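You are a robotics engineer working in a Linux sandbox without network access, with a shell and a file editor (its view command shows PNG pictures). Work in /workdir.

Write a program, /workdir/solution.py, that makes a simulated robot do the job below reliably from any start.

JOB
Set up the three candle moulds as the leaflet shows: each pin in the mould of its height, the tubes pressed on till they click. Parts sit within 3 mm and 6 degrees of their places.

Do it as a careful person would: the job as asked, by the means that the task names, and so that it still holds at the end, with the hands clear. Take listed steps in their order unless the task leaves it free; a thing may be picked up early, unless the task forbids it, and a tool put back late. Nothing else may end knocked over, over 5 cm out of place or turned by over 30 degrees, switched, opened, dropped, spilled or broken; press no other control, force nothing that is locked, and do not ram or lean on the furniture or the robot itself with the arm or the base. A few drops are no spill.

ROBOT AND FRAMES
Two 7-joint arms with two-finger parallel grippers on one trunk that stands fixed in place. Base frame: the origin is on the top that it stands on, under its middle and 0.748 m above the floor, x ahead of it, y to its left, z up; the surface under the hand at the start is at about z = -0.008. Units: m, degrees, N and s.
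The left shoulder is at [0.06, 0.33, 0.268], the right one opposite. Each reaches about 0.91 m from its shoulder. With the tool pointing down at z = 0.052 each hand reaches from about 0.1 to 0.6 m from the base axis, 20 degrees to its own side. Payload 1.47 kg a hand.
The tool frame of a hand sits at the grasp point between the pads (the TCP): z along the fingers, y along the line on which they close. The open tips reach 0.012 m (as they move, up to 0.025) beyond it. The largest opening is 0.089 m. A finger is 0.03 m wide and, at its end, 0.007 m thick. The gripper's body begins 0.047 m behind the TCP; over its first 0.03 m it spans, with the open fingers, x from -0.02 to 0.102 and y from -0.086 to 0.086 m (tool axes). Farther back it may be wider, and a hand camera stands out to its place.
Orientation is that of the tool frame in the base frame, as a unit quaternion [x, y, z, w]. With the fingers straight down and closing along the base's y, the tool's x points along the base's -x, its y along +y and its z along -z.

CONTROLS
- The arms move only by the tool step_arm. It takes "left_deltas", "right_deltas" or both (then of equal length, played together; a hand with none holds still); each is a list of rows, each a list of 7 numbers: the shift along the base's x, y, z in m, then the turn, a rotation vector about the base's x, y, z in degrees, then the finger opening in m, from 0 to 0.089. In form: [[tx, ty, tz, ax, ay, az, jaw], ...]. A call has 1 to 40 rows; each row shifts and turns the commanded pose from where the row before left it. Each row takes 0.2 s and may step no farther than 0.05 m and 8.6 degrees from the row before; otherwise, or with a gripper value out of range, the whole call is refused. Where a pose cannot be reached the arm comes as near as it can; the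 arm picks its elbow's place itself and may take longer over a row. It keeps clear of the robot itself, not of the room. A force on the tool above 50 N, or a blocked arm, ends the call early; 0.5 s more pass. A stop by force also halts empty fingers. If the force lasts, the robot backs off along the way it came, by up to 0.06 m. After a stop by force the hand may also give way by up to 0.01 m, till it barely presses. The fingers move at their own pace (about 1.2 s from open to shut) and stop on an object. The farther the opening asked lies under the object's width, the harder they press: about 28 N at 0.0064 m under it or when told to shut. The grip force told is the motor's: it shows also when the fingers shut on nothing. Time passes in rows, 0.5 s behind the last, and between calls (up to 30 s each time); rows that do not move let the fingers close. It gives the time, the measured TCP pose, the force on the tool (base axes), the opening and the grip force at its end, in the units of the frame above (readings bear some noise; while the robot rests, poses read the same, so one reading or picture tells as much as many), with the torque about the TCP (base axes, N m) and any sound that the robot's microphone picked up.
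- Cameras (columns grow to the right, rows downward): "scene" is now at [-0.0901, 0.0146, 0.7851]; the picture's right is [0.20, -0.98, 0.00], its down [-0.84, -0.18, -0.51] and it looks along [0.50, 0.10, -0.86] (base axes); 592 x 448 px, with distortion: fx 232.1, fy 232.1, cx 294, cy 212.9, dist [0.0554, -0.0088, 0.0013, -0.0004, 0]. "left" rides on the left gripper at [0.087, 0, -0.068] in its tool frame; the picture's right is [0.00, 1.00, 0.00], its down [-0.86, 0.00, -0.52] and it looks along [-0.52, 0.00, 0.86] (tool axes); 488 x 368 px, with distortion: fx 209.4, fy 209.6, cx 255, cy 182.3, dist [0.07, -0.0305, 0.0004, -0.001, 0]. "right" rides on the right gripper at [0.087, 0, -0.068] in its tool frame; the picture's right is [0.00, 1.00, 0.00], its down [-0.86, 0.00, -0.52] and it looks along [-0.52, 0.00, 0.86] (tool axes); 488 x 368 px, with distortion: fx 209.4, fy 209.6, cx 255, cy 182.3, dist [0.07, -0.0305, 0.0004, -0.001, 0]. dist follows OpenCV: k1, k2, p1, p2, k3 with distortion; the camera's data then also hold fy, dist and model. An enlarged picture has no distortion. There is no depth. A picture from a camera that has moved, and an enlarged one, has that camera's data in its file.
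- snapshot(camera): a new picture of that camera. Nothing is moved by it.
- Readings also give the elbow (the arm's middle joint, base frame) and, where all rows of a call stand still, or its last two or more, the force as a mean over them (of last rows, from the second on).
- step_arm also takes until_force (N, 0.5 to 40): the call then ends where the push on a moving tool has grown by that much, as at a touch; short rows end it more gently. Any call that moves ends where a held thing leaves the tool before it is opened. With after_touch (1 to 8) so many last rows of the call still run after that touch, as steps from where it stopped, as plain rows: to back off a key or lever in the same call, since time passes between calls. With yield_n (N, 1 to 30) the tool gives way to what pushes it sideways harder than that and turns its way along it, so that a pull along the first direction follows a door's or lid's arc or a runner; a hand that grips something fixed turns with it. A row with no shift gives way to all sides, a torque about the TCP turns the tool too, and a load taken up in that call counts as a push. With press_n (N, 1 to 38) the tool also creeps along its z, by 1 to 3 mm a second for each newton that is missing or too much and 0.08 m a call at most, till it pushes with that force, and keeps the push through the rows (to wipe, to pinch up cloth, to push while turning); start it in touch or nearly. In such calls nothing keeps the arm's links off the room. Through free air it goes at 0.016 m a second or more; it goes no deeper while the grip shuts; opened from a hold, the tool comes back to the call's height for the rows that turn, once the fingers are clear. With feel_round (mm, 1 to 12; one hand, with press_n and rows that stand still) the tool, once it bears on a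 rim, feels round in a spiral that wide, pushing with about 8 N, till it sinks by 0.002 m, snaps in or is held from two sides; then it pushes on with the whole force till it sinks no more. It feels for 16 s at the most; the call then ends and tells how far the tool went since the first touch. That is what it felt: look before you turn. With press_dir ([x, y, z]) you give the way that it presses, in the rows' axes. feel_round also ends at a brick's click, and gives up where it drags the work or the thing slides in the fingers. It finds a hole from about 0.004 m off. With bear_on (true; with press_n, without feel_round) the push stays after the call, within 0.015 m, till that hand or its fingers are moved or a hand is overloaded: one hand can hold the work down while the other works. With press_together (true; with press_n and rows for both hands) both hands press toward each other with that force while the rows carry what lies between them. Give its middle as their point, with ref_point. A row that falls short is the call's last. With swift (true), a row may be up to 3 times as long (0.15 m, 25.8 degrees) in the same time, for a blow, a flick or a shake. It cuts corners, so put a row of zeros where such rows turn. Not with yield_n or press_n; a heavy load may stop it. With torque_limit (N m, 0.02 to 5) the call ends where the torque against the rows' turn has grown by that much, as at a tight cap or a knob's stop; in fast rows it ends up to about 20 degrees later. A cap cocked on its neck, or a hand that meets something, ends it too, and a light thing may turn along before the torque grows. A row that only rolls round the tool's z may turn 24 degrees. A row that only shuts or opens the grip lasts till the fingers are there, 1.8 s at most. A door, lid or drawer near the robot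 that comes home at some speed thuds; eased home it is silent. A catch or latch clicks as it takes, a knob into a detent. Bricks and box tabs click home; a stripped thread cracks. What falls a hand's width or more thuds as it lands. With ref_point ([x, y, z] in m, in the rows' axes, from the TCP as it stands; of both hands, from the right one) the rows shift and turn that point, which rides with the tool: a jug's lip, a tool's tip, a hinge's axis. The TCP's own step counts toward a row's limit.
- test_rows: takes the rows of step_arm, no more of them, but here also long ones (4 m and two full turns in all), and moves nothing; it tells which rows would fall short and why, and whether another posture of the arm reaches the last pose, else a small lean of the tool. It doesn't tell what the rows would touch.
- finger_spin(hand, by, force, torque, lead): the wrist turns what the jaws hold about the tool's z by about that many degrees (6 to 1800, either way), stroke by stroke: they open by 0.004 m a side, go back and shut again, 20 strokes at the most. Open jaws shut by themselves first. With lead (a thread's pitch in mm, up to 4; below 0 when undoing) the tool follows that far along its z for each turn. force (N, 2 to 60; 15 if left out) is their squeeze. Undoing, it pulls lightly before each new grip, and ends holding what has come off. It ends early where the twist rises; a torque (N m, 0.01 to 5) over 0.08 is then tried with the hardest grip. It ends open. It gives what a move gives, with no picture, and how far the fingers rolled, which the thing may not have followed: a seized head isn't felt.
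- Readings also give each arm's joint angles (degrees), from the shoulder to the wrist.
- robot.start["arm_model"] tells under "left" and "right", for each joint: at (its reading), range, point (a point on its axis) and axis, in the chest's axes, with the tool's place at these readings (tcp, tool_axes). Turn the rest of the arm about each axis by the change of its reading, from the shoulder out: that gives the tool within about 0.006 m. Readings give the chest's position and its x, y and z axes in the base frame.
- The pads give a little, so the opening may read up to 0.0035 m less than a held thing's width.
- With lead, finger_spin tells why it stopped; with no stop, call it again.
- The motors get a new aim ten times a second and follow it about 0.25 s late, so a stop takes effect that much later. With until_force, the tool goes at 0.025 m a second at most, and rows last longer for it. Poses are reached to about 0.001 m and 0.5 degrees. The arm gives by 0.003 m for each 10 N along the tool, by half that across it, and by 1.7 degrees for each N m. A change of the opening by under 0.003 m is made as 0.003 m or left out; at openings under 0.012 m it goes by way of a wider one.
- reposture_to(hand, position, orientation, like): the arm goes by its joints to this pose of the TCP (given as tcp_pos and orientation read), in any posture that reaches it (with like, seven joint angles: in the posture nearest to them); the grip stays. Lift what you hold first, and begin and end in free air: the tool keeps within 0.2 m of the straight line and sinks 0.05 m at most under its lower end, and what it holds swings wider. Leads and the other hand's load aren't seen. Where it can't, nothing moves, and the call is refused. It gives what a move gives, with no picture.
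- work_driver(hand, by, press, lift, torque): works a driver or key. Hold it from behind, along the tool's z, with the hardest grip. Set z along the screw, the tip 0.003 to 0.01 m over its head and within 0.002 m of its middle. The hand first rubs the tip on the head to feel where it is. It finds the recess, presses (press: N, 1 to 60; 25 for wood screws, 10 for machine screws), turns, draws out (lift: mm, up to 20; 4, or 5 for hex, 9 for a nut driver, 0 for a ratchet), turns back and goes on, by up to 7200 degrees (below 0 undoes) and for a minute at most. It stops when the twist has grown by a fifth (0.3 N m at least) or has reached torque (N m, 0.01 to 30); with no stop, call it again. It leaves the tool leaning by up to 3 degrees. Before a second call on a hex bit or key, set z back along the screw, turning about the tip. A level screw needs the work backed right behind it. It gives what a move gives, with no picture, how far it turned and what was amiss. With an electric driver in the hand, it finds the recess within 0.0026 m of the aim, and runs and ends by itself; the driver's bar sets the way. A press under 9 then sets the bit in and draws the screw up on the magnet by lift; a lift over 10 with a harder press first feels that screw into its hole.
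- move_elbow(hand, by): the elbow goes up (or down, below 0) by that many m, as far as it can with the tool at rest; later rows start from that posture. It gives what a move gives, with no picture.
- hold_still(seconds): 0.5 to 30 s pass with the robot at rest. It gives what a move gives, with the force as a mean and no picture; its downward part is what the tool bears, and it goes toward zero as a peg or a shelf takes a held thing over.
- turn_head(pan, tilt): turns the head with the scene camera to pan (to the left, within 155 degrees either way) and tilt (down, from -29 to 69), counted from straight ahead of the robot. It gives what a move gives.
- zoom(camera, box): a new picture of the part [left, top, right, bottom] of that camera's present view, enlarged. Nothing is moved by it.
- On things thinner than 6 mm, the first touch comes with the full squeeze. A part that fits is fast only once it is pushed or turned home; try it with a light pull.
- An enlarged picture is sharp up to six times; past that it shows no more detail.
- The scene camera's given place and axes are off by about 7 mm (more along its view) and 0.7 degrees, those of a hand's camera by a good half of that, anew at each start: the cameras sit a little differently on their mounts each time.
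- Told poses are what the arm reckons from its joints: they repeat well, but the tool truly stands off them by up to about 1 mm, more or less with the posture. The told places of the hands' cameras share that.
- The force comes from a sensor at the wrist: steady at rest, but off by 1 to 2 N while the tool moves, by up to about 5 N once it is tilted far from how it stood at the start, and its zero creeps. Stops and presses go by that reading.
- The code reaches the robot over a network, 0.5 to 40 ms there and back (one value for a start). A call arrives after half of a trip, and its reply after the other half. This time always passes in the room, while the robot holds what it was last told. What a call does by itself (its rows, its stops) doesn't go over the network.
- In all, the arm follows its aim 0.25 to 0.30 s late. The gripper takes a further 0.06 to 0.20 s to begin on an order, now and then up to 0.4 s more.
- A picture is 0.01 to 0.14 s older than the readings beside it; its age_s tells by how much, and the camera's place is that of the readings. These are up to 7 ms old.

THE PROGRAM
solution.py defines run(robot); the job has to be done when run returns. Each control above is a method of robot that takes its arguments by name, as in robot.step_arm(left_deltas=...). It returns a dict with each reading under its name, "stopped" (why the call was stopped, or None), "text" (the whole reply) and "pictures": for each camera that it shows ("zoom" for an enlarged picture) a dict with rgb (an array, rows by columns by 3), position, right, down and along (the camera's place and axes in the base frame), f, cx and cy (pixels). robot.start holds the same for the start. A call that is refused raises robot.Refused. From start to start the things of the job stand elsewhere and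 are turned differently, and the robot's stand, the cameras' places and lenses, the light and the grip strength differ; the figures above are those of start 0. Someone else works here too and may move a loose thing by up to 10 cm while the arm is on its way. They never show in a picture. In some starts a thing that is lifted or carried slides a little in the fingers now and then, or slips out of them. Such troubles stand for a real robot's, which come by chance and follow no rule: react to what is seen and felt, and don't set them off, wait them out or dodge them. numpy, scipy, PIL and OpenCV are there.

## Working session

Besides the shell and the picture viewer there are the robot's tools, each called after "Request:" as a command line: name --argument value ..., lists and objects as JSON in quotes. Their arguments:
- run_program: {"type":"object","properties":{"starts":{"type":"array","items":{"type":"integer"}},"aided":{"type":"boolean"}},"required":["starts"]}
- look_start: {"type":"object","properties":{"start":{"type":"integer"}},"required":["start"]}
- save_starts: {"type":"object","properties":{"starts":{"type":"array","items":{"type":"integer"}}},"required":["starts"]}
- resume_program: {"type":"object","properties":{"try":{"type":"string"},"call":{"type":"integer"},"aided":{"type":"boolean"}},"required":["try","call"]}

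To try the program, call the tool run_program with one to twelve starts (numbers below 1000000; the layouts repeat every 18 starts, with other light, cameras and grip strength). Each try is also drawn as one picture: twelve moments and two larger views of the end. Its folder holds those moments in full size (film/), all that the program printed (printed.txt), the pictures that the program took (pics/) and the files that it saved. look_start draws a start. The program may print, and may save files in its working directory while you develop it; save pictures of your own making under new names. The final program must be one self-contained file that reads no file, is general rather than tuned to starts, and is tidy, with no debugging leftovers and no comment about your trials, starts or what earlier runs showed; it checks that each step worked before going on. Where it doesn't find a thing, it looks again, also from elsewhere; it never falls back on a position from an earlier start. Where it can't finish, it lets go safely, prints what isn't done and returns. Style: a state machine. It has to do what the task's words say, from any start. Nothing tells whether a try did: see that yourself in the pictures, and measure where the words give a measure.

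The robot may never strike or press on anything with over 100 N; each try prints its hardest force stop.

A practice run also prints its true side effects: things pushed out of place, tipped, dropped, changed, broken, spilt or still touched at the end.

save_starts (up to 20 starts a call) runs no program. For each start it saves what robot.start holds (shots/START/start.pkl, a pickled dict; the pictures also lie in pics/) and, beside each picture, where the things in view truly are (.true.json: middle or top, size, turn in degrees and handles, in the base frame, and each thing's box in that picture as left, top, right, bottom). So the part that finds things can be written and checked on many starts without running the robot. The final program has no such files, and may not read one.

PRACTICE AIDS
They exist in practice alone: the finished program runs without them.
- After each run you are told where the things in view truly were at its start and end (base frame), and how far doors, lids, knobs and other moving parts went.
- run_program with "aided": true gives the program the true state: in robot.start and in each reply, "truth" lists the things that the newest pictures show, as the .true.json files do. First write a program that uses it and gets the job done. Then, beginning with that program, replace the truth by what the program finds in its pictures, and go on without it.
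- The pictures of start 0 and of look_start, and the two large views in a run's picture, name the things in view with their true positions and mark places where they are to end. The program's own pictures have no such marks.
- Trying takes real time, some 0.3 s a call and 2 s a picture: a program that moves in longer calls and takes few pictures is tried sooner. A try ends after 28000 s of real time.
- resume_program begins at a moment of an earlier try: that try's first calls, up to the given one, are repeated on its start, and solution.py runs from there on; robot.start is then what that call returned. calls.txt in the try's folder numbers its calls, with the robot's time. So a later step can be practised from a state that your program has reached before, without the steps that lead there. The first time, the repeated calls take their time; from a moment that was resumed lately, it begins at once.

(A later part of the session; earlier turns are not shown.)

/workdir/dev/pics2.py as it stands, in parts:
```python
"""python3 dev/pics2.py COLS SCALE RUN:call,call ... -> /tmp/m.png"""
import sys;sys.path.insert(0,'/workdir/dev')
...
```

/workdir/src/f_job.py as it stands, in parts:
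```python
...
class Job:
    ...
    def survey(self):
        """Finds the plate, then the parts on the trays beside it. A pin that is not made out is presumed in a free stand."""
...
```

Request:
run_program --starts '[200,201,202,203,204,205,206,207,208,209,210,211]'

```text
start 200: the program ran to its end; ended at 938 s after 509 calls; force stops 0; side effects: none; picture: runs/051_start200/film.png
truly, at the start (base frame, m): mould plate middle [0.354, 0.087, -0.001], turned -30.0 degrees; small mould plug middle [0.356, 0.367, 0.006], turned -98.0 degrees; small centring cap middle [0.472, -0.238, 0.002], turned 4.0 degrees; medium mould plug middle [0.345, 0.292, 0.006], turned -98.0 degrees; medium centring cap middle [0.386, -0.243, 0.002], turned 4.0 degrees; large mould plug middle [0.366, 0.442, 0.006], turned -98.0 degrees; long wick pin middle [0.253, 0.38, 0.042], turned -98.0 degrees; large centring cap middle [0.3, -0.249, 0.002], turned 4.0 degrees; small mould tube middle [0.395, -0.338, 0.008], turned 14.0 degrees; medium mould tube middle [0.294, -0.155, 0.027], turned 4.0 degrees; large mould tube middle [0.391, -0.178, 0.018], turned 89.0 degrees; leaflet middle [0.62, 0.224, 0.124], turned -88.0 degrees; tube tray middle [0.383, -0.196, -0.003], turned 4.0 degrees; yellow t-shirt middle [0.632, -0.28, 0.025], its own corners (two of the hem, then the upper outer ends) [[0.537, -0.316, -0.005], [0.629, -0.315, -0.007], [0.704, -0.348, -0.005], [0.594, -0.186, -0.008]], the middle of its top edge [0.725, -0.235, 0.002], 23% lying open
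truly, at the end (base frame, m): mould plate middle [0.354, 0.087, -0.001], turned -30.0 degrees; small mould plug middle [0.277, 0.132, 0.011], turned -94.0 degrees; small centring cap middle [0.276, 0.132, 0.056], turned -30.0 degrees; medium mould plug middle [0.354, 0.088, 0.011], turned -89.0 degrees; medium centring cap middle [0.355, 0.088, 0.07], turned -30.0 degrees; large mould plug middle [0.432, 0.042, 0.011], turned 179.0 degrees; long wick pin middle [0.432, 0.042, 0.055], turned -115.0 degrees; large centring cap middle [0.432, 0.042, 0.085], turned -28.0 degrees; small mould tube middle [0.277, 0.132, 0.032], turned -54.0 degrees; medium mould tube middle [0.354, 0.088, 0.04], turned -10.0 degrees; large mould tube middle [0.432, 0.042, 0.047], turned -115.0 degrees; creased cotton square middle [0.441, 0.877, 0.132], its own corners [[0.256, 1.017, 0.133], [0.264, 0.751, 0.132], [0.609, 0.75, 0.135], [0.601, 1.016, 0.132]], 100% lying open; plug tray middle [0.312, 0.373, 0.001], turned -98.0 degrees; iron middle [0.089, 0.861, 0.203], turned -87.0 degrees; ironing board middle [0.438, 0.878, -0.31], turned 3.0 degrees
Setback in VERIFY: the large cap is not in its place.
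All three moulds are set up.

start 201: the program ran to its end; ended at 894 s after 491 calls; force stops 0; side effects: none; picture: runs/051_start201/film.png
truly, at the start (base frame, m): mould plate middle [0.254, 0.099, 0.006], turned -49.0 degrees; small mould plug middle [0.364, 0.371, 0.012], turned -96.0 degrees; small centring cap middle [0.229, -0.302, 0.008], turned -95.0 degrees; medium mould plug middle [0.356, 0.294, 0.012], turned -96.0 degrees; medium centring cap middle [0.236, -0.22, 0.008], turned -95.0 degrees; large mould plug middle [0.372, 0.447, 0.012], turned -96.0 degrees; large centring cap middle [0.243, -0.138, 0.008], turned -95.0 degrees; small mould tube middle [0.295, -0.286, 0.018], turned -29.0 degrees; medium mould tube middle [0.341, -0.146, 0.034], turned -95.0 degrees; large mould tube middle [0.334, -0.228, 0.041], turned -95.0 degrees; leaflet middle [0.564, 0.143, 0.13], turned -92.0 degrees; yellow t-shirt middle [0.525, -0.336, 0.032], its own corners (two of the hem, then the upper outer ends) [[0.426, -0.359, 0.001], [0.517, -0.371, -0.001], [0.587, -0.414, 0.002], [0.499, -0.238, -0.001]], the middle of its top edge [0.622, -0.304, 0.008], 23% lying open; tube tray middle [0.285, -0.224, 0.003], turned -95.0 degrees
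truly, at the end (base frame, m): mould plate middle [0.329, 0.045, 0.006], turned -49.0 degrees; small mould plug middle [0.269, 0.113, 0.018], turned -99.0 degrees; small centring cap middle [0.269, 0.114, 0.063], turned -49.0 degrees; medium mould plug middle [0.33, 0.045, 0.018], turned -106.0 degrees; medium centring cap middle [0.33, 0.046, 0.078], turned -48.0 degrees; large mould plug middle [0.39, -0.023, 0.018], turned -105.0 degrees; long wick pin middle [0.389, -0.023, 0.062], turned -95.0 degrees; large centring cap middle [0.39, -0.023, 0.092], turned -49.0 degrees; small mould tube middle [0.269, 0.113, 0.039], turned -71.0 degrees; medium mould tube middle [0.33, 0.045, 0.047], turned -95.0 degrees; large mould tube middle [0.39, -0.023, 0.054], turned -95.0 degrees; creased cotton square middle [0.489, 0.836, 0.138], its own corners [[0.324, 0.999, 0.139], [0.296, 0.735, 0.138], [0.638, 0.688, 0.141], [0.666, 0.953, 0.139]], 100% lying open; iron heat dial middle [0.136, 0.852, 0.216], turned to 0.0 degrees (shut 0.0, open 270.0); plug tray middle [0.32, 0.376, 0.007], turned -96.0 degrees; iron middle [0.137, 0.867, 0.213], turned -95.0 degrees; ironing board middle [0.486, 0.837, -0.304], turned -5.0 degrees
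truly, parts that move: iron heat dial turns from 0 (shut) to 270 (open) degrees: 0 at the start, 0 to 0 on the way, 0 at the end
Setback in SURVEY: the views of the plate disagree.
All three moulds are set up.

start 202: the program ran to its end; ended at 824 s after 469 calls; force stops 0; side effects: none; picture: runs/051_start202/film.png
truly, at the start (base frame, m): mould plate middle [0.312, 0.196, 0.0], turned -143.0 degrees; small mould plug middle [0.375, 0.442, 0.006], turned -91.0 degrees; small centring cap middle [0.271, -0.246, 0.002], turned -91.0 degrees; medium mould plug middle [0.374, 0.369, 0.006], turned -91.0 degrees; medium centring cap middle [0.273, -0.161, 0.002], turned -91.0 degrees; large mould plug middle [0.377, 0.515, 0.006], turned -91.0 degrees; long wick pin middle [0.277, 0.444, 0.041], turned -91.0 degrees; large centring cap middle [0.275, -0.076, 0.002], turned -91.0 degrees; small mould tube middle [0.341, -0.222, 0.012], turned 86.0 degrees; medium mould tube middle [0.368, -0.078, 0.026], turned -91.0 degrees; large mould tube middle [0.367, -0.151, 0.017], turned 18.0 degrees; leaflet middle [0.585, 0.088, 0.125], turned -87.0 degrees; tube tray middle [0.32, -0.162, -0.003], turned -91.0 degrees; yellow t-shirt middle [0.566, -0.258, 0.026], its own corners (two of the hem, then the upper outer ends) [[0.469, -0.288, -0.005], [0.561, -0.293, -0.006], [0.633, -0.331, -0.004], [0.534, -0.162, -0.007]], the middle of its top edge [0.662, -0.22, 0.003], 23% lying open; plug tray middle [0.333, 0.443, 0.001], turned -91.0 degrees
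truly, at the end (base frame, m): mould plate middle [0.312, 0.196, 0.0], turned -143.0 degrees; small mould plug middle [0.382, 0.248, 0.011], turned -84.0 degrees; small centring cap middle [0.382, 0.248, 0.054], turned 36.0 degrees; medium mould plug middle [0.313, 0.196, 0.011], turned -91.0 degrees; medium centring cap middle [0.313, 0.197, 0.068], turned -143.0 degrees; large mould plug middle [0.244, 0.145, 0.011], turned 179.0 degrees; long wick pin middle [0.244, 0.145, 0.053], turned -91.0 degrees; large centring cap middle [0.244, 0.145, 0.082], turned -142.0 degrees; small mould tube middle [0.382, 0.248, 0.032], turned -91.0 degrees; medium mould tube middle [0.313, 0.196, 0.039], turned -92.0 degrees; large mould tube middle [0.244, 0.145, 0.046], turned 110.0 degrees; plug tray middle [0.333, 0.443, 0.001], turned -91.0 degrees; creased cotton square middle [0.457, 0.909, 0.133], its own corners [[0.282, 1.062, 0.134], [0.271, 0.796, 0.132], [0.615, 0.771, 0.135], [0.626, 1.037, 0.133]], 100% lying open
All three moulds are set up.

start 203: the program ran to its end; ended at 888 s after 503 calls; force stops 0; side effects: none; picture: runs/051_start203/film.png
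truly, at the start (base frame, m): mould plate middle [0.342, 0.082, 0.001], turned 129.0 degrees; small mould plug middle [0.421, 0.379, 0.008], turned -91.0 degrees; small centring cap middle [0.33, -0.304, 0.005], turned -79.0 degrees; medium mould plug middle [0.42, 0.295, 0.008], turned -91.0 degrees; medium centring cap middle [0.316, -0.228, 0.005], turned -79.0 degrees; large mould plug middle [0.422, 0.463, 0.008], turned -91.0 degrees; long wick pin middle [0.306, 0.379, 0.049], turned -91.0 degrees; large centring cap middle [0.301, -0.152, 0.005], turned -79.0 degrees; small mould tube middle [0.487, -0.381, 0.011], turned -23.0 degrees; medium mould tube middle [0.392, -0.135, 0.032], turned -79.0 degrees; large mould tube middle [0.387, -0.204, 0.022], turned -6.0 degrees; leaflet middle [0.626, 0.084, 0.125], turned -87.0 degrees; yellow t-shirt middle [0.607, -0.316, 0.027], its own corners (two of the hem, then the upper outer ends) [[0.51, -0.346, -0.004], [0.601, -0.351, -0.006], [0.674, -0.39, -0.003], [0.575, -0.22, -0.006]], the middle of its top edge [0.702, -0.278, 0.003], 23% lying open; tube tray middle [0.361, -0.22, -0.001], turned -79.0 degrees
truly, at the end (base frame, m): mould plate middle [0.279, 0.056, 0.001], turned 127.0 degrees; small mould plug middle [0.338, -0.023, 0.015], turned -105.0 degrees; small centring cap middle [0.339, -0.023, 0.064], turned -54.0 degrees; medium mould plug middle [0.28, 0.056, 0.015], turned -85.0 degrees; medium centring cap middle [0.28, 0.057, 0.08], turned -54.0 degrees; large mould plug middle [0.22, 0.134, 0.015], turned -90.0 degrees; long wick pin middle [0.22, 0.134, 0.063], turned -100.0 degrees; large centring cap middle [0.221, 0.135, 0.096], turned -53.0 degrees; small mould tube middle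 [0.338, -0.023, 0.038], turned 65.0 degrees; medium mould tube middle [0.28, 0.056, 0.046], turned -79.0 degrees; large mould tube middle [0.22, 0.134, 0.054], turned -146.0 degrees; creased cotton square middle [0.499, 0.851, 0.133], its own corners [[0.324, 1.004, 0.135], [0.313, 0.738, 0.133], [0.657, 0.713, 0.136], [0.668, 0.979, 0.134]], 100% lying open; plug tray middle [0.372, 0.38, 0.004], turned -91.0 degrees; ironing board middle [0.495, 0.853, -0.309], turned -1.0 degrees
Setback in SURVEY: the views of the plate disagree.
All three moulds are set up.

start 204: the program ran to its end; ended at 920 s after 511 calls; force stops 0; side effects: none; picture: runs/051_start204/film.png
truly, at the start (base frame, m): mould plate middle [0.286, 0.05, 0.001], turned -5.0 degrees; small mould plug middle [0.366, 0.388, 0.007], turned -95.0 degrees; small centring cap middle [0.301, -0.305, 0.004], turned -90.0 degrees; medium mould plug middle [0.36, 0.309, 0.007], turned -95.0 degrees; medium centring cap middle [0.302, -0.217, 0.004], turned -90.0 degrees; large mould plug middle [0.373, 0.467, 0.007], turned -95.0 degrees; large centring cap middle [0.302, -0.129, 0.004], turned -90.0 degrees; small mould tube middle [0.356, -0.306, 0.014], turned -147.0 degrees; medium mould tube middle [0.391, -0.129, 0.03], turned -90.0 degrees; large mould tube middle [0.414, -0.212, 0.02], turned 89.0 degrees; leaflet middle [0.575, 0.076, 0.125], turned -93.0 degrees; tube tray middle [0.346, -0.217, -0.002], turned -90.0 degrees; yellow t-shirt middle [0.595, -0.308, 0.026], its own corners (two of the hem, then the upper outer ends) [[0.498, -0.34, -0.004], [0.59, -0.344, -0.006], [0.663, -0.381, -0.004], [0.561, -0.213, -0.007]], the middle of its top edge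 [0.689, -0.269, 0.003], 23% lying open
truly, at the end (base frame, m): mould plate middle [0.286, 0.05, 0.001], turned -5.0 degrees; small mould plug middle [0.193, 0.058, 0.013], turned -177.0 degrees; small centring cap middle [0.194, 0.059, 0.06], turned -6.0 degrees; medium mould plug middle [0.286, 0.05, 0.013], turned -90.0 degrees; medium centring cap middle [0.287, 0.05, 0.075], turned 175.0 degrees; large mould plug middle [0.379, 0.04, 0.013], turned -45.0 degrees; long wick pin middle [0.379, 0.041, 0.059], turned -94.0 degrees; large centring cap middle [0.379, 0.04, 0.09], turned -6.0 degrees; small mould tube middle [0.193, 0.058, 0.035], turned -4.0 degrees; medium mould tube middle [0.286, 0.05, 0.043], turned -90.0 degrees; large mould tube middle [0.379, 0.04, 0.05], turned -80.0 degrees; creased cotton square middle [0.462, 0.856, 0.133], its own corners [[0.284, 1.005, 0.134], [0.278, 0.739, 0.133], [0.623, 0.721, 0.136], [0.628, 0.988, 0.133]], 100% lying open; plug tray middle [0.321, 0.392, 0.003], turned -95.0 degrees; iron middle [0.109, 0.858, 0.212], turned -90.0 degrees; ironing board middle [0.458, 0.858, -0.309], turned 0.0 degrees
Setback in HAND_OVER: the small tube slipped out of the right hand.
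All three moulds are set up.

start 205: the program ran to its end; ended at 955 s after 521 calls; force stops 0; side effects: none; picture: runs/051_start205/film.png
truly, at the start (base frame, m): mould plate middle [0.244, 0.061, -0.001], turned 5.0 degrees; small mould plug middle [0.415, 0.316, 0.006], turned -90.0 degrees; short wick pin middle [0.313, 0.249, 0.028], turned -90.0 degrees; small centring cap middle [0.279, -0.346, 0.002], turned -93.0 degrees; medium mould plug middle [0.415, 0.239, 0.006], turned -90.0 degrees; medium centring cap middle [0.284, -0.267, 0.002], turned -93.0 degrees; large mould plug middle [0.416, 0.392, 0.006], turned -90.0 degrees; large centring cap middle [0.288, -0.188, 0.002], turned -93.0 degrees; small mould tube middle [0.393, -0.364, 0.012], turned -115.0 degrees; medium mould tube middle [0.381, -0.194, 0.027], turned -93.0 degrees; large mould tube middle [0.39, -0.29, 0.018], turned 91.0 degrees; leaflet middle [0.621, 0.085, 0.124], turned -99.0 degrees; yellow t-shirt middle [0.568, -0.387, 0.025], its own corners (two of the hem, then the upper outer ends) [[0.469, -0.41, -0.005], [0.56, -0.422, -0.007], [0.63, -0.465, -0.005], [0.543, -0.289, -0.008]], the middle of its top edge [0.666, -0.355, 0.002], 23% lying open; tube tray middle [0.33, -0.27, -0.003], turned -93.0 degrees
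truly, at the end (base frame, m): mould plate middle [0.211, -0.001, -0.001], turned 6.0 degrees; small mould plug middle [0.121, -0.01, 0.012], turned 45.0 degrees; short wick pin middle [0.121, -0.01, 0.041], turned -48.0 degrees; small centring cap middle [0.121, -0.01, 0.056], turned -175.0 degrees; medium mould plug middle [0.211, 0.0, 0.012], turned -47.0 degrees; medium centring cap middle [0.211, 0.0, 0.071], turned 6.0 degrees; large mould plug middle [0.301, 0.008, 0.012], turned -15.0 degrees; long wick pin middle [0.301, 0.008, 0.055], turned -90.0 degrees; large centring cap middle [0.301, 0.008, 0.086], turned 6.0 degrees; small mould tube middle [0.121, -0.01, 0.033], turned -101.0 degrees; medium mould tube middle [0.211, 0.0, 0.04], turned -109.0 degrees; large mould tube middle [0.301, 0.008, 0.048], turned -165.0 degrees; iron middle [0.186, 0.818, 0.212], turned -95.0 degrees; creased cotton square middle [0.537, 0.785, 0.132], its own corners [[0.373, 0.949, 0.133], [0.344, 0.685, 0.132], [0.686, 0.636, 0.135], [0.715, 0.901, 0.132]], 100% lying open; ironing board middle [0.534, 0.787, -0.31], turned -5.0 degrees; yellow t-shirt middle [0.568, -0.387, 0.025], its own corners (two of the hem, then the upper outer ends) [[0.469, -0.41, -0.005], [0.56, -0.422, -0.007], [0.63, -0.465, -0.005], [0.543, -0.289, -0.008]], the middle of its top edge [0.666, -0.355, 0.002], 23% lying open
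truly, parts that move: iron heat dial turns from 0 (shut) to 270 (open) degrees: 0 at the start, 0 to 0 on the way, 0 at the end
Setback in SURVEY: the views of the plate disagree.
All three moulds are set up.

start 206: the program ran to its end; ended at 918 s after 496 calls; force stops 0; side effects: none; picture: runs/051_start206/film.png
truly, at the start (base frame, m): mould plate middle [0.219, 0.102, -0.001], turned 163.0 degrees; small mould plug middle [0.36, 0.375, 0.005], turned -95.0 degrees; small centring cap middle [0.29, -0.275, 0.002], turned -80.0 degrees; medium mould plug middle [0.353, 0.298, 0.005], turned -95.0 degrees; medium centring cap middle [0.275, -0.194, 0.002], turned -80.0 degrees; large mould plug middle [0.367, 0.452, 0.005], turned -95.0 degrees; large centring cap middle [0.26, -0.113, 0.002], turned -80.0 degrees; small mould tube middle [0.353, -0.256, 0.012], turned 77.0 degrees; medium mould tube middle [0.353, -0.096, 0.027], turned -80.0 degrees; large mould tube middle [0.406, -0.334, 0.014], turned -52.0 degrees; yellow t-shirt middle [0.573, -0.284, 0.025], its own corners (two of the hem, then the upper outer ends) [[0.476, -0.314, -0.006], [0.567, -0.319, -0.008], [0.64, -0.358, -0.005], [0.541, -0.188, -0.008]], the middle of its top edge [0.668, -0.246, 0.001], 23% lying open; leaflet middle [0.6, 0.134, 0.123], turned -92.0 degrees; tube tray middle [0.321, -0.186, -0.003], turned -80.0 degrees
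truly, at the end (base frame, m): mould plate middle [0.219, 0.102, -0.001], turned 163.0 degrees; small mould plug middle [0.306, 0.074, 0.011], turned -107.0 degrees; small centring cap middle [0.307, 0.074, 0.056], turned -18.0 degrees; medium mould plug middle [0.22, 0.102, 0.011], turned -86.0 degrees; medium centring cap middle [0.22, 0.102, 0.071], turned -16.0 degrees; large mould plug middle [0.132, 0.129, 0.011], turned -61.0 degrees; long wick pin middle [0.132, 0.129, 0.055], turned -93.0 degrees; large centring cap middle [0.132, 0.129, 0.086], turned -19.0 degrees; small mould tube middle [0.306, 0.074, 0.032], turned -106.0 degrees; medium mould tube middle [0.22, 0.102, 0.04], turned -105.0 degrees; large mould tube middle [0.132, 0.129, 0.047], turned -106.0 degrees; plug tray middle [0.316, 0.38, 0.001], turned -95.0 degrees; creased cotton square middle [0.465, 0.883, 0.131], its own corners [[0.29, 1.036, 0.133], [0.279, 0.77, 0.131], [0.623, 0.745, 0.134], [0.634, 1.011, 0.132]], 100% lying open; iron middle [0.112, 0.892, 0.209], turned -91.0 degrees; ironing board middle [0.461, 0.884, -0.311], turned -1.0 degrees
All three moulds are set up.

start 207: the program ran to its end; ended at 840 s after 469 calls; force stops 0; side effects: none; picture: runs/051_start207/film.png
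truly, at the start (base frame, m): mould plate middle [0.272, 0.046, 0.003], turned -9.0 degrees; small mould plug middle [0.388, 0.369, 0.009], turned -103.0 degrees; small centring cap middle [0.274, -0.283, 0.006], turned -91.0 degrees; medium mould plug middle [0.37, 0.294, 0.009], turned -103.0 degrees; medium centring cap middle [0.276, -0.199, 0.006], turned -91.0 degrees; large mould plug middle [0.405, 0.444, 0.009], turned -103.0 degrees; large centring cap middle [0.278, -0.114, 0.006], turned -91.0 degrees; small mould tube middle [0.466, -0.299, 0.012], turned 58.0 degrees; medium mould tube middle [0.367, -0.117, 0.031], turned -91.0 degrees; large mould tube middle [0.358, -0.221, 0.022], turned 0.0 degrees; yellow t-shirt middle [0.578, -0.3, 0.029], its own corners (two of the hem, then the upper outer ends) [[0.48, -0.329, -0.002], [0.572, -0.335, -0.004], [0.644, -0.374, -0.001], [0.546, -0.204, -0.004]], the middle of its top edge [0.673, -0.263, 0.006], 23% lying open; leaflet middle [0.608, 0.205, 0.128], turned -95.0 degrees; tube tray middle [0.321, -0.2, 0.001], turned -91.0 degrees
truly, at the end (base frame, m): mould plate middle [0.272, 0.046, 0.003], turned -9.0 degrees; small mould plug middle [0.182, 0.059, 0.015], turned -106.0 degrees; small centring cap middle [0.183, 0.06, 0.06], turned -9.0 degrees; medium mould plug middle [0.273, 0.047, 0.015], turned -90.0 degrees; medium centring cap middle [0.272, 0.047, 0.075], turned -9.0 degrees; large mould plug middle [0.362, 0.032, 0.015], turned -136.0 degrees; long wick pin middle [0.363, 0.032, 0.059], turned -104.0 degrees; large centring cap middle [0.363, 0.032, 0.09], turned -9.0 degrees; small mould tube middle [0.182, 0.059, 0.037], turned -150.0 degrees; medium mould tube middle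 [0.273, 0.047, 0.044], turned -46.0 degrees; large mould tube middle [0.362, 0.032, 0.052], turned -73.0 degrees; plug tray middle [0.344, 0.379, 0.005], turned -103.0 degrees; creased cotton square middle [0.477, 0.868, 0.135], its own corners [[0.303, 1.022, 0.137], [0.29, 0.756, 0.135], [0.634, 0.728, 0.138], [0.647, 0.994, 0.136]], 100% lying open; iron middle [0.124, 0.879, 0.21], turned -92.0 degrees; ironing board middle [0.473, 0.869, -0.306], turned -2.0 degrees
All three moulds are set up.

start 208: the program ran to its end; ended at 894 s after 497 calls; force stops 0; side effects: none; picture: runs/051_start208/film.png
truly, at the start (base frame, m): mould plate middle [0.243, 0.164, -0.001], turned -149.0 degrees; small mould plug middle [0.324, 0.448, 0.005], turned -92.0 degrees; small centring cap middle [0.253, -0.248, 0.002], turned -88.0 degrees; medium mould plug middle [0.321, 0.366, 0.005], turned -92.0 degrees; medium centring cap middle [0.25, -0.162, 0.002], turned -88.0 degrees; large mould plug middle [0.326, 0.53, 0.005], turned -92.0 degrees; large centring cap middle [0.246, -0.075, 0.002], turned -88.0 degrees; small mould tube middle [0.385, -0.244, 0.012], turned 89.0 degrees; medium mould tube middle [0.345, -0.071, 0.029], turned -88.0 degrees; large mould tube middle [0.366, -0.156, 0.019], turned -42.0 degrees; leaflet middle [0.547, 0.258, 0.123], turned -90.0 degrees; yellow t-shirt middle [0.551, -0.241, 0.024], its own corners (two of the hem, then the upper outer ends) [[0.456, -0.276, -0.007], [0.548, -0.276, -0.008], [0.622, -0.31, -0.006], [0.513, -0.147, -0.009]], the middle of its top edge [0.644, -0.197, 0.001], 23% lying open; tube tray middle [0.299, -0.16, -0.004], turned -88.0 degrees
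truly, at the end (base frame, m): mould plate middle [0.243, 0.164, -0.001], turned -149.0 degrees; small mould plug middle [0.326, 0.214, 0.012], turned -91.0 degrees; small centring cap middle [0.326, 0.215, 0.06], turned 31.0 degrees; medium mould plug middle [0.243, 0.164, 0.012], turned -121.0 degrees; medium centring cap middle [0.243, 0.164, 0.076], turned -149.0 degrees; large mould plug middle [0.16, 0.113, 0.012], turned -136.0 degrees; long wick pin middle [0.16, 0.114, 0.059], turned -106.0 degrees; large centring cap middle [0.161, 0.114, 0.091], turned -149.0 degrees; small mould tube middle [0.326, 0.214, 0.035], turned 118.0 degrees; medium mould tube middle [0.243, 0.164, 0.042], turned -88.0 degrees; large mould tube middle [0.16, 0.113, 0.05], turned 121.0 degrees; plug tray middle [0.276, 0.449, 0.001], turned -92.0 degrees; creased cotton square middle [0.369, 0.918, 0.131], its own corners [[0.185, 1.059, 0.132], [0.191, 0.793, 0.13], [0.536, 0.789, 0.134], [0.53, 1.056, 0.131]], 100% lying open; leaflet middle [0.547, 0.258, 0.123], turned -90.0 degrees; ironing board middle [0.366, 0.919, -0.311], turned 2.0 degrees
All three moulds are set up.

start 209: the program ran to its end; ended at 1073 s after 598 calls; force stops 0; side effects: none; picture: runs/051_start209/film.png
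truly, at the start (base frame, m): mould plate middle [0.254, 0.184, 0.006], turned -19.0 degrees; small mould plug middle [0.375, 0.44, 0.013], turned -97.0 degrees; short wick pin middle [0.261, 0.382, 0.036], turned -97.0 degrees; small centring cap middle [0.28, -0.238, 0.009], turned -91.0 degrees; medium mould plug middle [0.366, 0.36, 0.013], turned -97.0 degrees; medium wick pin middle [0.277, 0.524, 0.044], turned -97.0 degrees; medium centring cap middle [0.282, -0.162, 0.009], turned -91.0 degrees; large mould plug middle [0.385, 0.519, 0.013], turned -97.0 degrees; long wick pin middle [0.266, 0.452, 0.051], turned -97.0 degrees; large centring cap middle [0.284, -0.086, 0.009], turned -91.0 degrees; small mould tube middle [0.446, -0.32, 0.015], turned -67.0 degrees; medium mould tube middle [0.388, -0.088, 0.035], turned -91.0 degrees; large mould tube middle [0.386, -0.165, 0.043], turned -91.0 degrees; leaflet middle [0.594, 0.194, 0.131], turned -86.0 degrees; yellow t-shirt middle [0.58, -0.26, 0.032], its own corners (two of the hem, then the upper outer ends) [[0.483, -0.29, 0.001], [0.575, -0.295, -0.001], [0.647, -0.334, 0.002], [0.548, -0.164, -0.001]], the middle of its top edge [0.676, -0.222, 0.009], 23% lying open; tube tray middle [0.334, -0.163, 0.004], turned -91.0 degrees
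truly, at the end (base frame, m): mould plate middle [0.254, 0.184, 0.006], turned -19.0 degrees; small mould plug middle [0.165, 0.215, 0.019], turned 157.0 degrees; short wick pin middle [0.164, 0.215, 0.049], turned -93.0 degrees; small centring cap middle [0.165, 0.215, 0.066], turned 161.0 degrees; medium mould plug middle [0.254, 0.185, 0.019], turned -107.0 degrees; medium centring cap middle [0.254, 0.186, 0.081], turned -19.0 degrees; large mould plug middle [0.343, 0.154, 0.019], turned -106.0 degrees; long wick pin middle [0.344, 0.154, 0.065], turned 56.0 degrees; large centring cap middle [0.343, 0.154, 0.096], turned -19.0 degrees; small mould tube middle [0.165, 0.215, 0.041], turned -135.0 degrees; medium mould tube middle [0.254, 0.185, 0.049], turned -62.0 degrees; large mould tube middle [0.343, 0.154, 0.056], turned -91.0 degrees; plug tray middle [0.329, 0.445, 0.008], turned -97.0 degrees; creased cotton square middle [0.473, 0.907, 0.138], its own corners [[0.298, 1.06, 0.14], [0.287, 0.794, 0.138], [0.631, 0.769, 0.141], [0.642, 1.035, 0.139]], 100% lying open; iron middle [0.12, 0.917, 0.209], turned -91.0 degrees
Setback in MOUNT: the large pin does not go home.
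Setback in LET_GO: something is in the way of the large pin.
Setback in PICK: the large pin is not in this stand.
All three moulds are set up.

start 210: the program ran to its end; ended at 973 s after 505 calls; force stops 0; side effects: none; picture: runs/051_start210/film.png
truly, at the start (base frame, m): mould plate middle [0.232, 0.196, 0.004], turned 177.0 degrees; small mould plug middle [0.354, 0.409, 0.01], turned -90.0 degrees; small centring cap middle [0.361, -0.234, 0.007], turned -3.0 degrees; medium mould plug middle [0.354, 0.333, 0.01], turned -90.0 degrees; medium centring cap middle [0.272, -0.229, 0.007], turned -3.0 degrees; large mould plug middle [0.354, 0.485, 0.01], turned -90.0 degrees; large centring cap middle [0.183, -0.225, 0.007], turned -3.0 degrees; small mould tube middle [0.365, -0.145, 0.024], turned -3.0 degrees; medium mould tube middle [0.188, -0.136, 0.032], turned -3.0 degrees; large mould tube middle [0.314, -0.353, 0.018], turned -160.0 degrees; leaflet middle [0.542, 0.099, 0.128], turned -93.0 degrees; yellow t-shirt middle [0.518, -0.296, 0.03], its own corners (two of the hem, then the upper outer ends) [[0.42, -0.323, -0.001], [0.511, -0.331, -0.003], [0.582, -0.372, 0.0], [0.489, -0.199, -0.003]], the middle of its top edge [0.615, -0.262, 0.006], 23% lying open; tube tray middle [0.274, -0.185, 0.001], turned -3.0 degrees
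truly, at the end (base frame, m): mould plate middle [0.232, 0.196, 0.004], turned 177.0 degrees; small mould plug middle [0.322, 0.192, 0.016], turned -91.0 degrees; small centring cap middle [0.322, 0.192, 0.06], turned 178.0 degrees; medium mould plug middle [0.232, 0.197, 0.016], turned -64.0 degrees; medium centring cap middle [0.233, 0.197, 0.075], turned -3.0 degrees; large mould plug middle [0.142, 0.201, 0.016], turned 72.0 degrees; long wick pin middle [0.142, 0.201, 0.059], turned -137.0 degrees; large centring cap middle [0.141, 0.2, 0.089], turned 175.0 degrees; small mould tube middle [0.322, 0.192, 0.037], turned -67.0 degrees; medium mould tube middle [0.232, 0.197, 0.044], turned -3.0 degrees; large mould tube middle [0.142, 0.201, 0.051], turned -136.0 degrees; plug tray middle [0.31, 0.409, 0.006], turned -90.0 degrees; creased cotton square middle [0.448, 0.874, 0.136], its own corners [[0.279, 1.032, 0.138], [0.259, 0.767, 0.136], [0.602, 0.73, 0.139], [0.621, 0.996, 0.137]], 100% lying open; ironing board middle [0.445, 0.875, -0.306], turned -3.0 degrees; yellow t-shirt middle [0.518, -0.296, 0.03], its own corners (two of the hem, then the upper outer ends) [[0.42, -0.323, -0.001], [0.511, -0.331, -0.003], [0.582, -0.372, 0.0], [0.489, -0.199, -0.003]], the middle of its top edge [0.615, -0.262, 0.006], 23% lying open; iron middle [0.096, 0.895, 0.212], turned -93.0 degrees
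All three moulds are set up.

start 211: the program ran to its end; ended at 1676 s after 725 calls; force stops 0; side effects: none; picture: runs/051_start211/film.png
truly, at the start (base frame, m): mould plate middle [0.285, 0.103, 0.002], turned -153.0 degrees; small mould plug middle [0.411, 0.404, 0.009], turned -83.0 degrees; short wick pin middle [0.313, 0.321, 0.032], turned -83.0 degrees; small centring cap middle [0.32, -0.279, 0.005], turned -90.0 degrees; medium mould plug middle [0.42, 0.325, 0.009], turned -83.0 degrees; medium centring cap middle [0.32, -0.195, 0.005], turned -90.0 degrees; large mould plug middle [0.402, 0.484, 0.009], turned -83.0 degrees; long wick pin middle [0.302, 0.39, 0.047], turned -83.0 degrees; large centring cap middle [0.321, -0.11, 0.005], turned -90.0 degrees; small mould tube middle [0.388, -0.352, 0.011], turned 93.0 degrees; medium mould tube middle [0.411, -0.111, 0.032], turned -90.0 degrees; large mould tube middle [0.416, -0.235, 0.022], turned -14.0 degrees; tube tray middle [0.365, -0.195, 0.0], turned -90.0 degrees; yellow t-shirt middle [0.613, -0.287, 0.028], its own corners (two of the hem, then the upper outer ends) [[0.517, -0.318, -0.003], [0.609, -0.322, -0.005], [0.681, -0.359, -0.002], [0.58, -0.192, -0.005]], the middle of its top edge [0.708, -0.247, 0.004], 23% lying open; leaflet middle [0.625, 0.153, 0.126], turned -90.0 degrees
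truly, at the end (base frame, m): mould plate middle [0.285, 0.103, 0.002], turned -153.0 degrees; small mould plug middle [0.37, 0.146, 0.015], turned -77.0 degrees; short wick pin middle [0.37, 0.146, 0.045], turned -73.0 degrees; small centring cap middle [0.37, 0.146, 0.062], turned 26.0 degrees; medium mould plug middle [0.286, 0.103, 0.015], turned -1.0 degrees; medium centring cap middle [0.286, 0.103, 0.077], turned -153.0 degrees; large mould plug middle [0.201, 0.06, 0.015], turned 31.0 degrees; long wick pin middle [0.201, 0.06, 0.061], turned -105.0 degrees; large centring cap middle [0.202, 0.06, 0.093], turned -153.0 degrees; small mould tube middle [0.37, 0.146, 0.037], turned -77.0 degrees; medium mould tube middle [0.286, 0.103, 0.045], turned -114.0 degrees; large mould tube middle [0.201, 0.06, 0.053], turned -75.0 degrees; plug tray middle [0.367, 0.401, 0.004], turned -85.0 degrees; creased cotton square middle [0.483, 0.878, 0.134], its own corners [[0.305, 1.028, 0.136], [0.299, 0.762, 0.134], [0.644, 0.743, 0.137], [0.65, 1.009, 0.135]], 100% lying open; iron middle [0.13, 0.881, 0.215], turned -90.0 degrees; ironing board middle [0.479, 0.879, -0.308], turned 0.0 degrees
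Setback in MOUNT: the large pin slipped out of the left hand.
Setback in PICK: the fingers did not get round the large pin.
Setback in PICK: the large pin is not where it was.
All three moulds are set up.
```

```bash
cd /workdir && cmp solution.py dev/final_v1.py && echo same; ls runs | tail -3; ls runs/051_start209 runs/051_start209/film; ls runs/051_start209/pics | tail -8
```

```text
same
051_start209
051_start210
051_start211
runs/051_start209:
calls.txt
film
film.png
pics
printed.txt
solution.py

runs/051_start209/film:
00_0s.png
01_45s.png
02_73s.png
03_113s.png
04_191s.png
05_265s.png
06_333s.png
07_460s.png
08_648s.png
09_843s.png
10_936s.png
11_1073s.png
643_zoom.json
643_zoom.png
645_zoom.json
645_zoom.png
647_zoom.json
647_zoom.png
649_zoom.json
649_zoom.png
```

View /workdir/runs/051_start209/film.png

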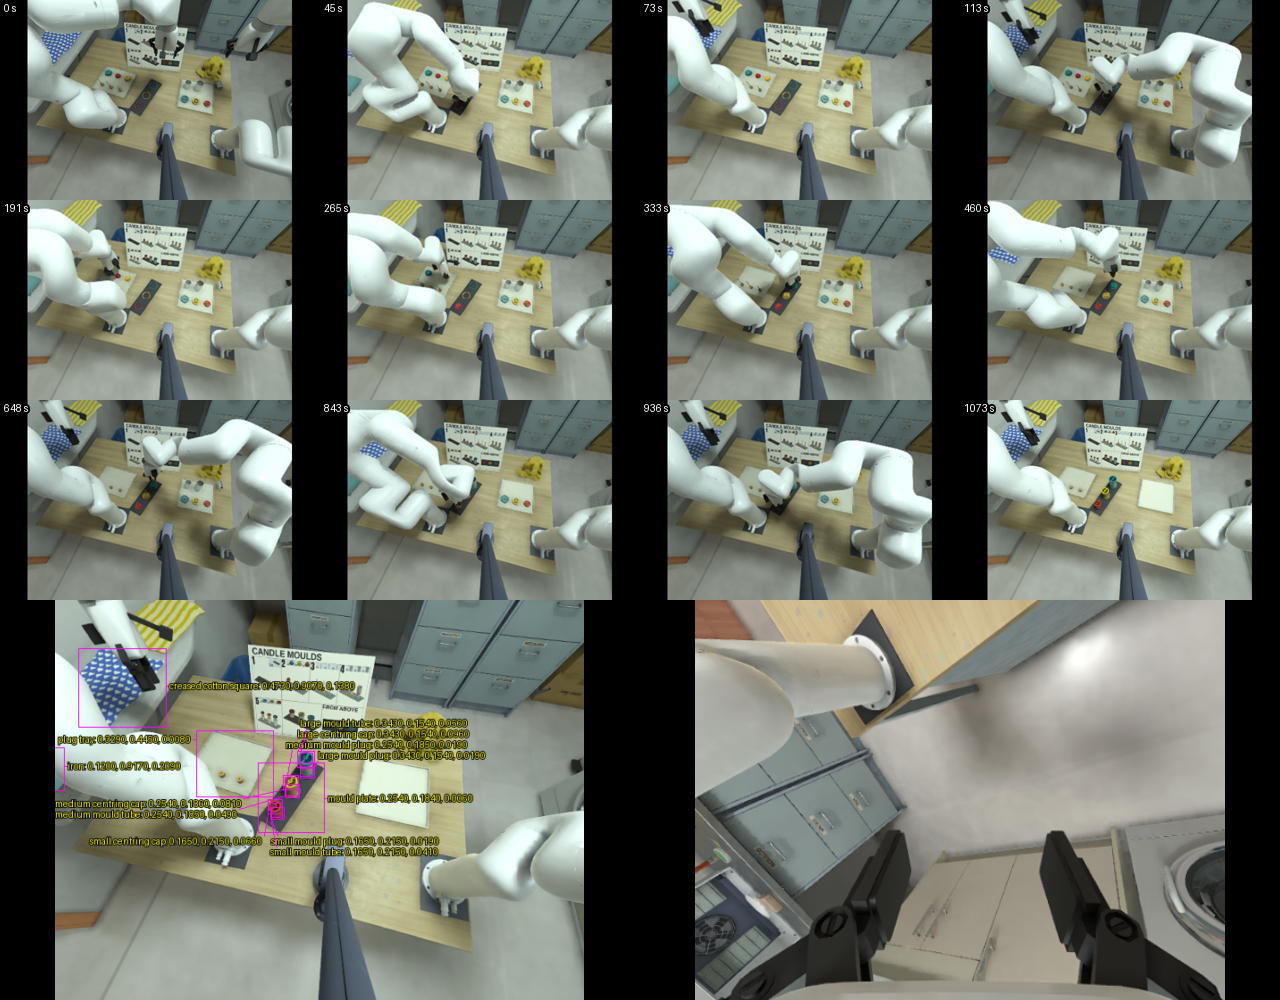

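```bash
cd /workdir && cat > dev/ends.py <<'E'
"""python dev/ends.py RUNPREFIX -> /tmp/m.png : the last close view of each of the three moulds"""
import sys,glob,cv2,numpy as np
T=[]
for d in sorted(glob.glob(f'/workdir/runs/{sys.argv[1]}_*')):
    z=sorted(glob.glob(d+'/pics/*_zoom.png'),key=lambda f:int(f.split('/')[-1].split('_')[0]))
    for f in z[-5::2]:
        im=cv2.imread(f);h,w=im.shape[:2];im=cv2.resize(im[h//2-130:h//2+130,w//2-130:w//2+130],(250,250),interpolation=cv2.INTER_AREA)
        cv2.putText(im,d.split('start')[1],(3,16),0,0.55,(255,0,255),2);T.append(im)
while len(T)%6: T.append(T[0]*0)
cv2.imwrite('/tmp/m.png',np.vstack([np.hstack(T[i:i+6]) for i in range(0,len(T),6)]))
E
python dev/ends.py 051; head -c 600 runs/051_start209/calls.txt; cat runs/051_start209/printed.txt
```

```text
1 1.0 s step_arm
2 1.7 s step_arm
3 2.6 s step_arm
4 7.4 s reposture_to
5 8.2 s step_arm
6 13.2 s reposture_to
7 13.2 s zoom
8 15.1 s step_arm
9 20.1 s reposture_to
10 20.1 s zoom
11 23.7 s reposture_to
12 23.7 s zoom
13 27.3 s reposture_to
14 27.3 s zoom
15 29.4 s reposture_to
16 31.5 s reposture_to
17 35.4 s reposture_to
18 37.4 s reposture_to
19 39.5 s reposture_to
20 44.7 s step_arm
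21 45.7 s step_arm
22 47.2 s step_arm
23 49.3 s reposture_to
24 51.4 s reposture_to
25 55.2 s reposture_to
26 57.3 s reposture_to
27 59.0 s reposture_to
28 59.0 s zoom
29 62.0 s reposture_to
30 62.0 s zoom
31 6Setback in MOUNT: the large pin does not go home.
Setback in LET_GO: something is in the way of the large pin.
Setback in PICK: the large pin is not in this stand.
All three moulds are set up.
```

View /tmp/m.png

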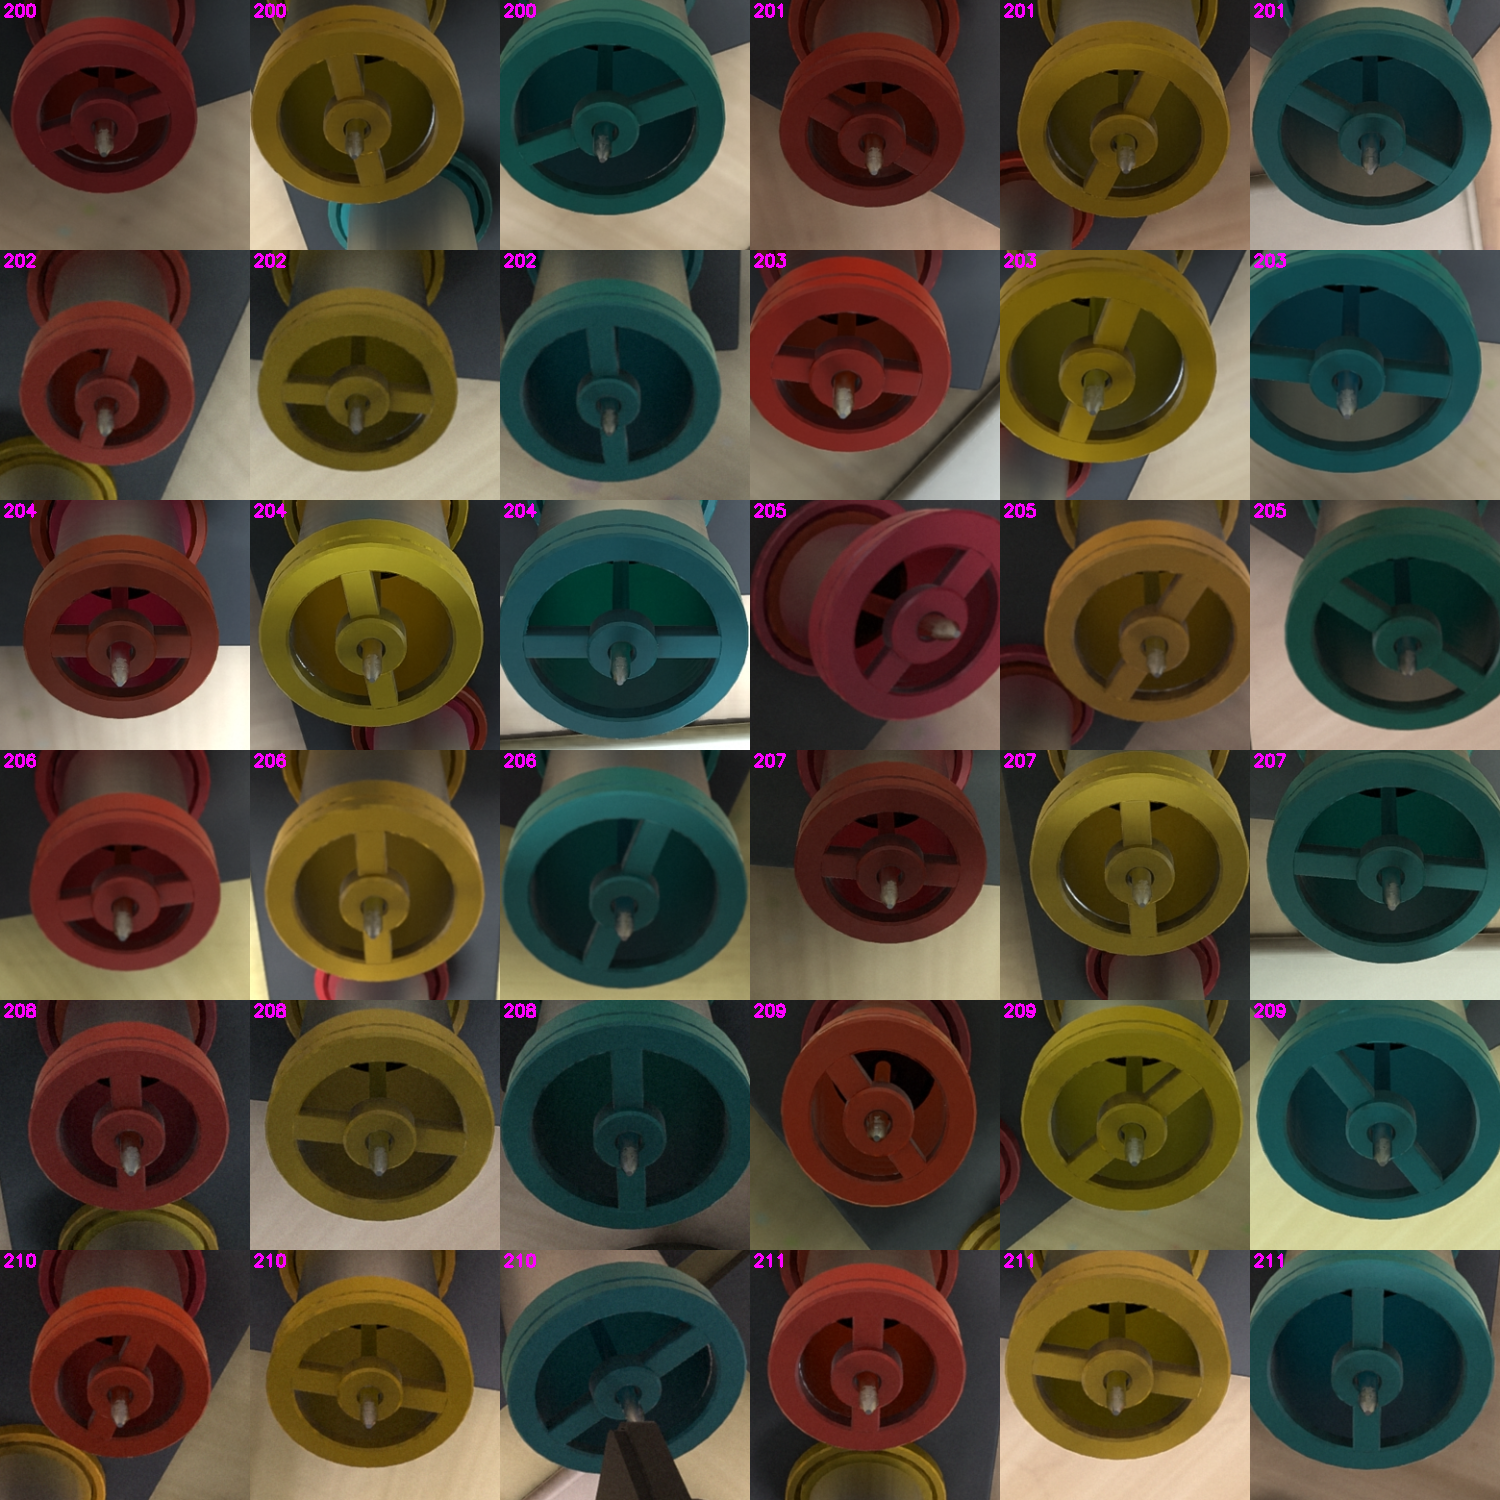

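```bash
cd /workdir
cat > dev/span.py <<'E'
"""python dev/span.py RUN T0 T1 [every] -> /tmp/m.png : the program's zoom pictures between two robot times"""
import sys,glob,cv2,numpy as np
d=f'/workdir/runs/{sys.argv[1]}';t0,t1=map(float,sys.argv[2:4]);ev=int(sys.argv[4]) if len(sys.argv)>4 else 1
z=sorted(glob.glob(d+'/pics/*_zoom.png'),key=lambda f:int(f.split('/')[-1].split('_')[0]))
c=[l.split() for l in open(d+'/calls.txt') if l.split()[-1]=='zoom'];T=[]
print(len(z),len(c))
for f,l in [(f,l) for f,l in zip(z,c) if t0<=float(l[1])<=t1][::ev][:30]:
    im=cv2.resize(cv2.imread(f),(268,202),interpolation=cv2.INTER_AREA);cv2.putText(im,f'#{l[0]} {float(l[1]):.0f}s',(3,14),0,0.5,(255,0,255),2);T.append(im)
while len(T)%6: T.append(T[0]*0)
cv2.imwrite('/tmp/m.png',np.vstack([np.hstack(T[i:i+6]) for i in range(0,len(T),6)]))
E
python dev/span.py 051_start209 395 600
```

```text
139 139
```

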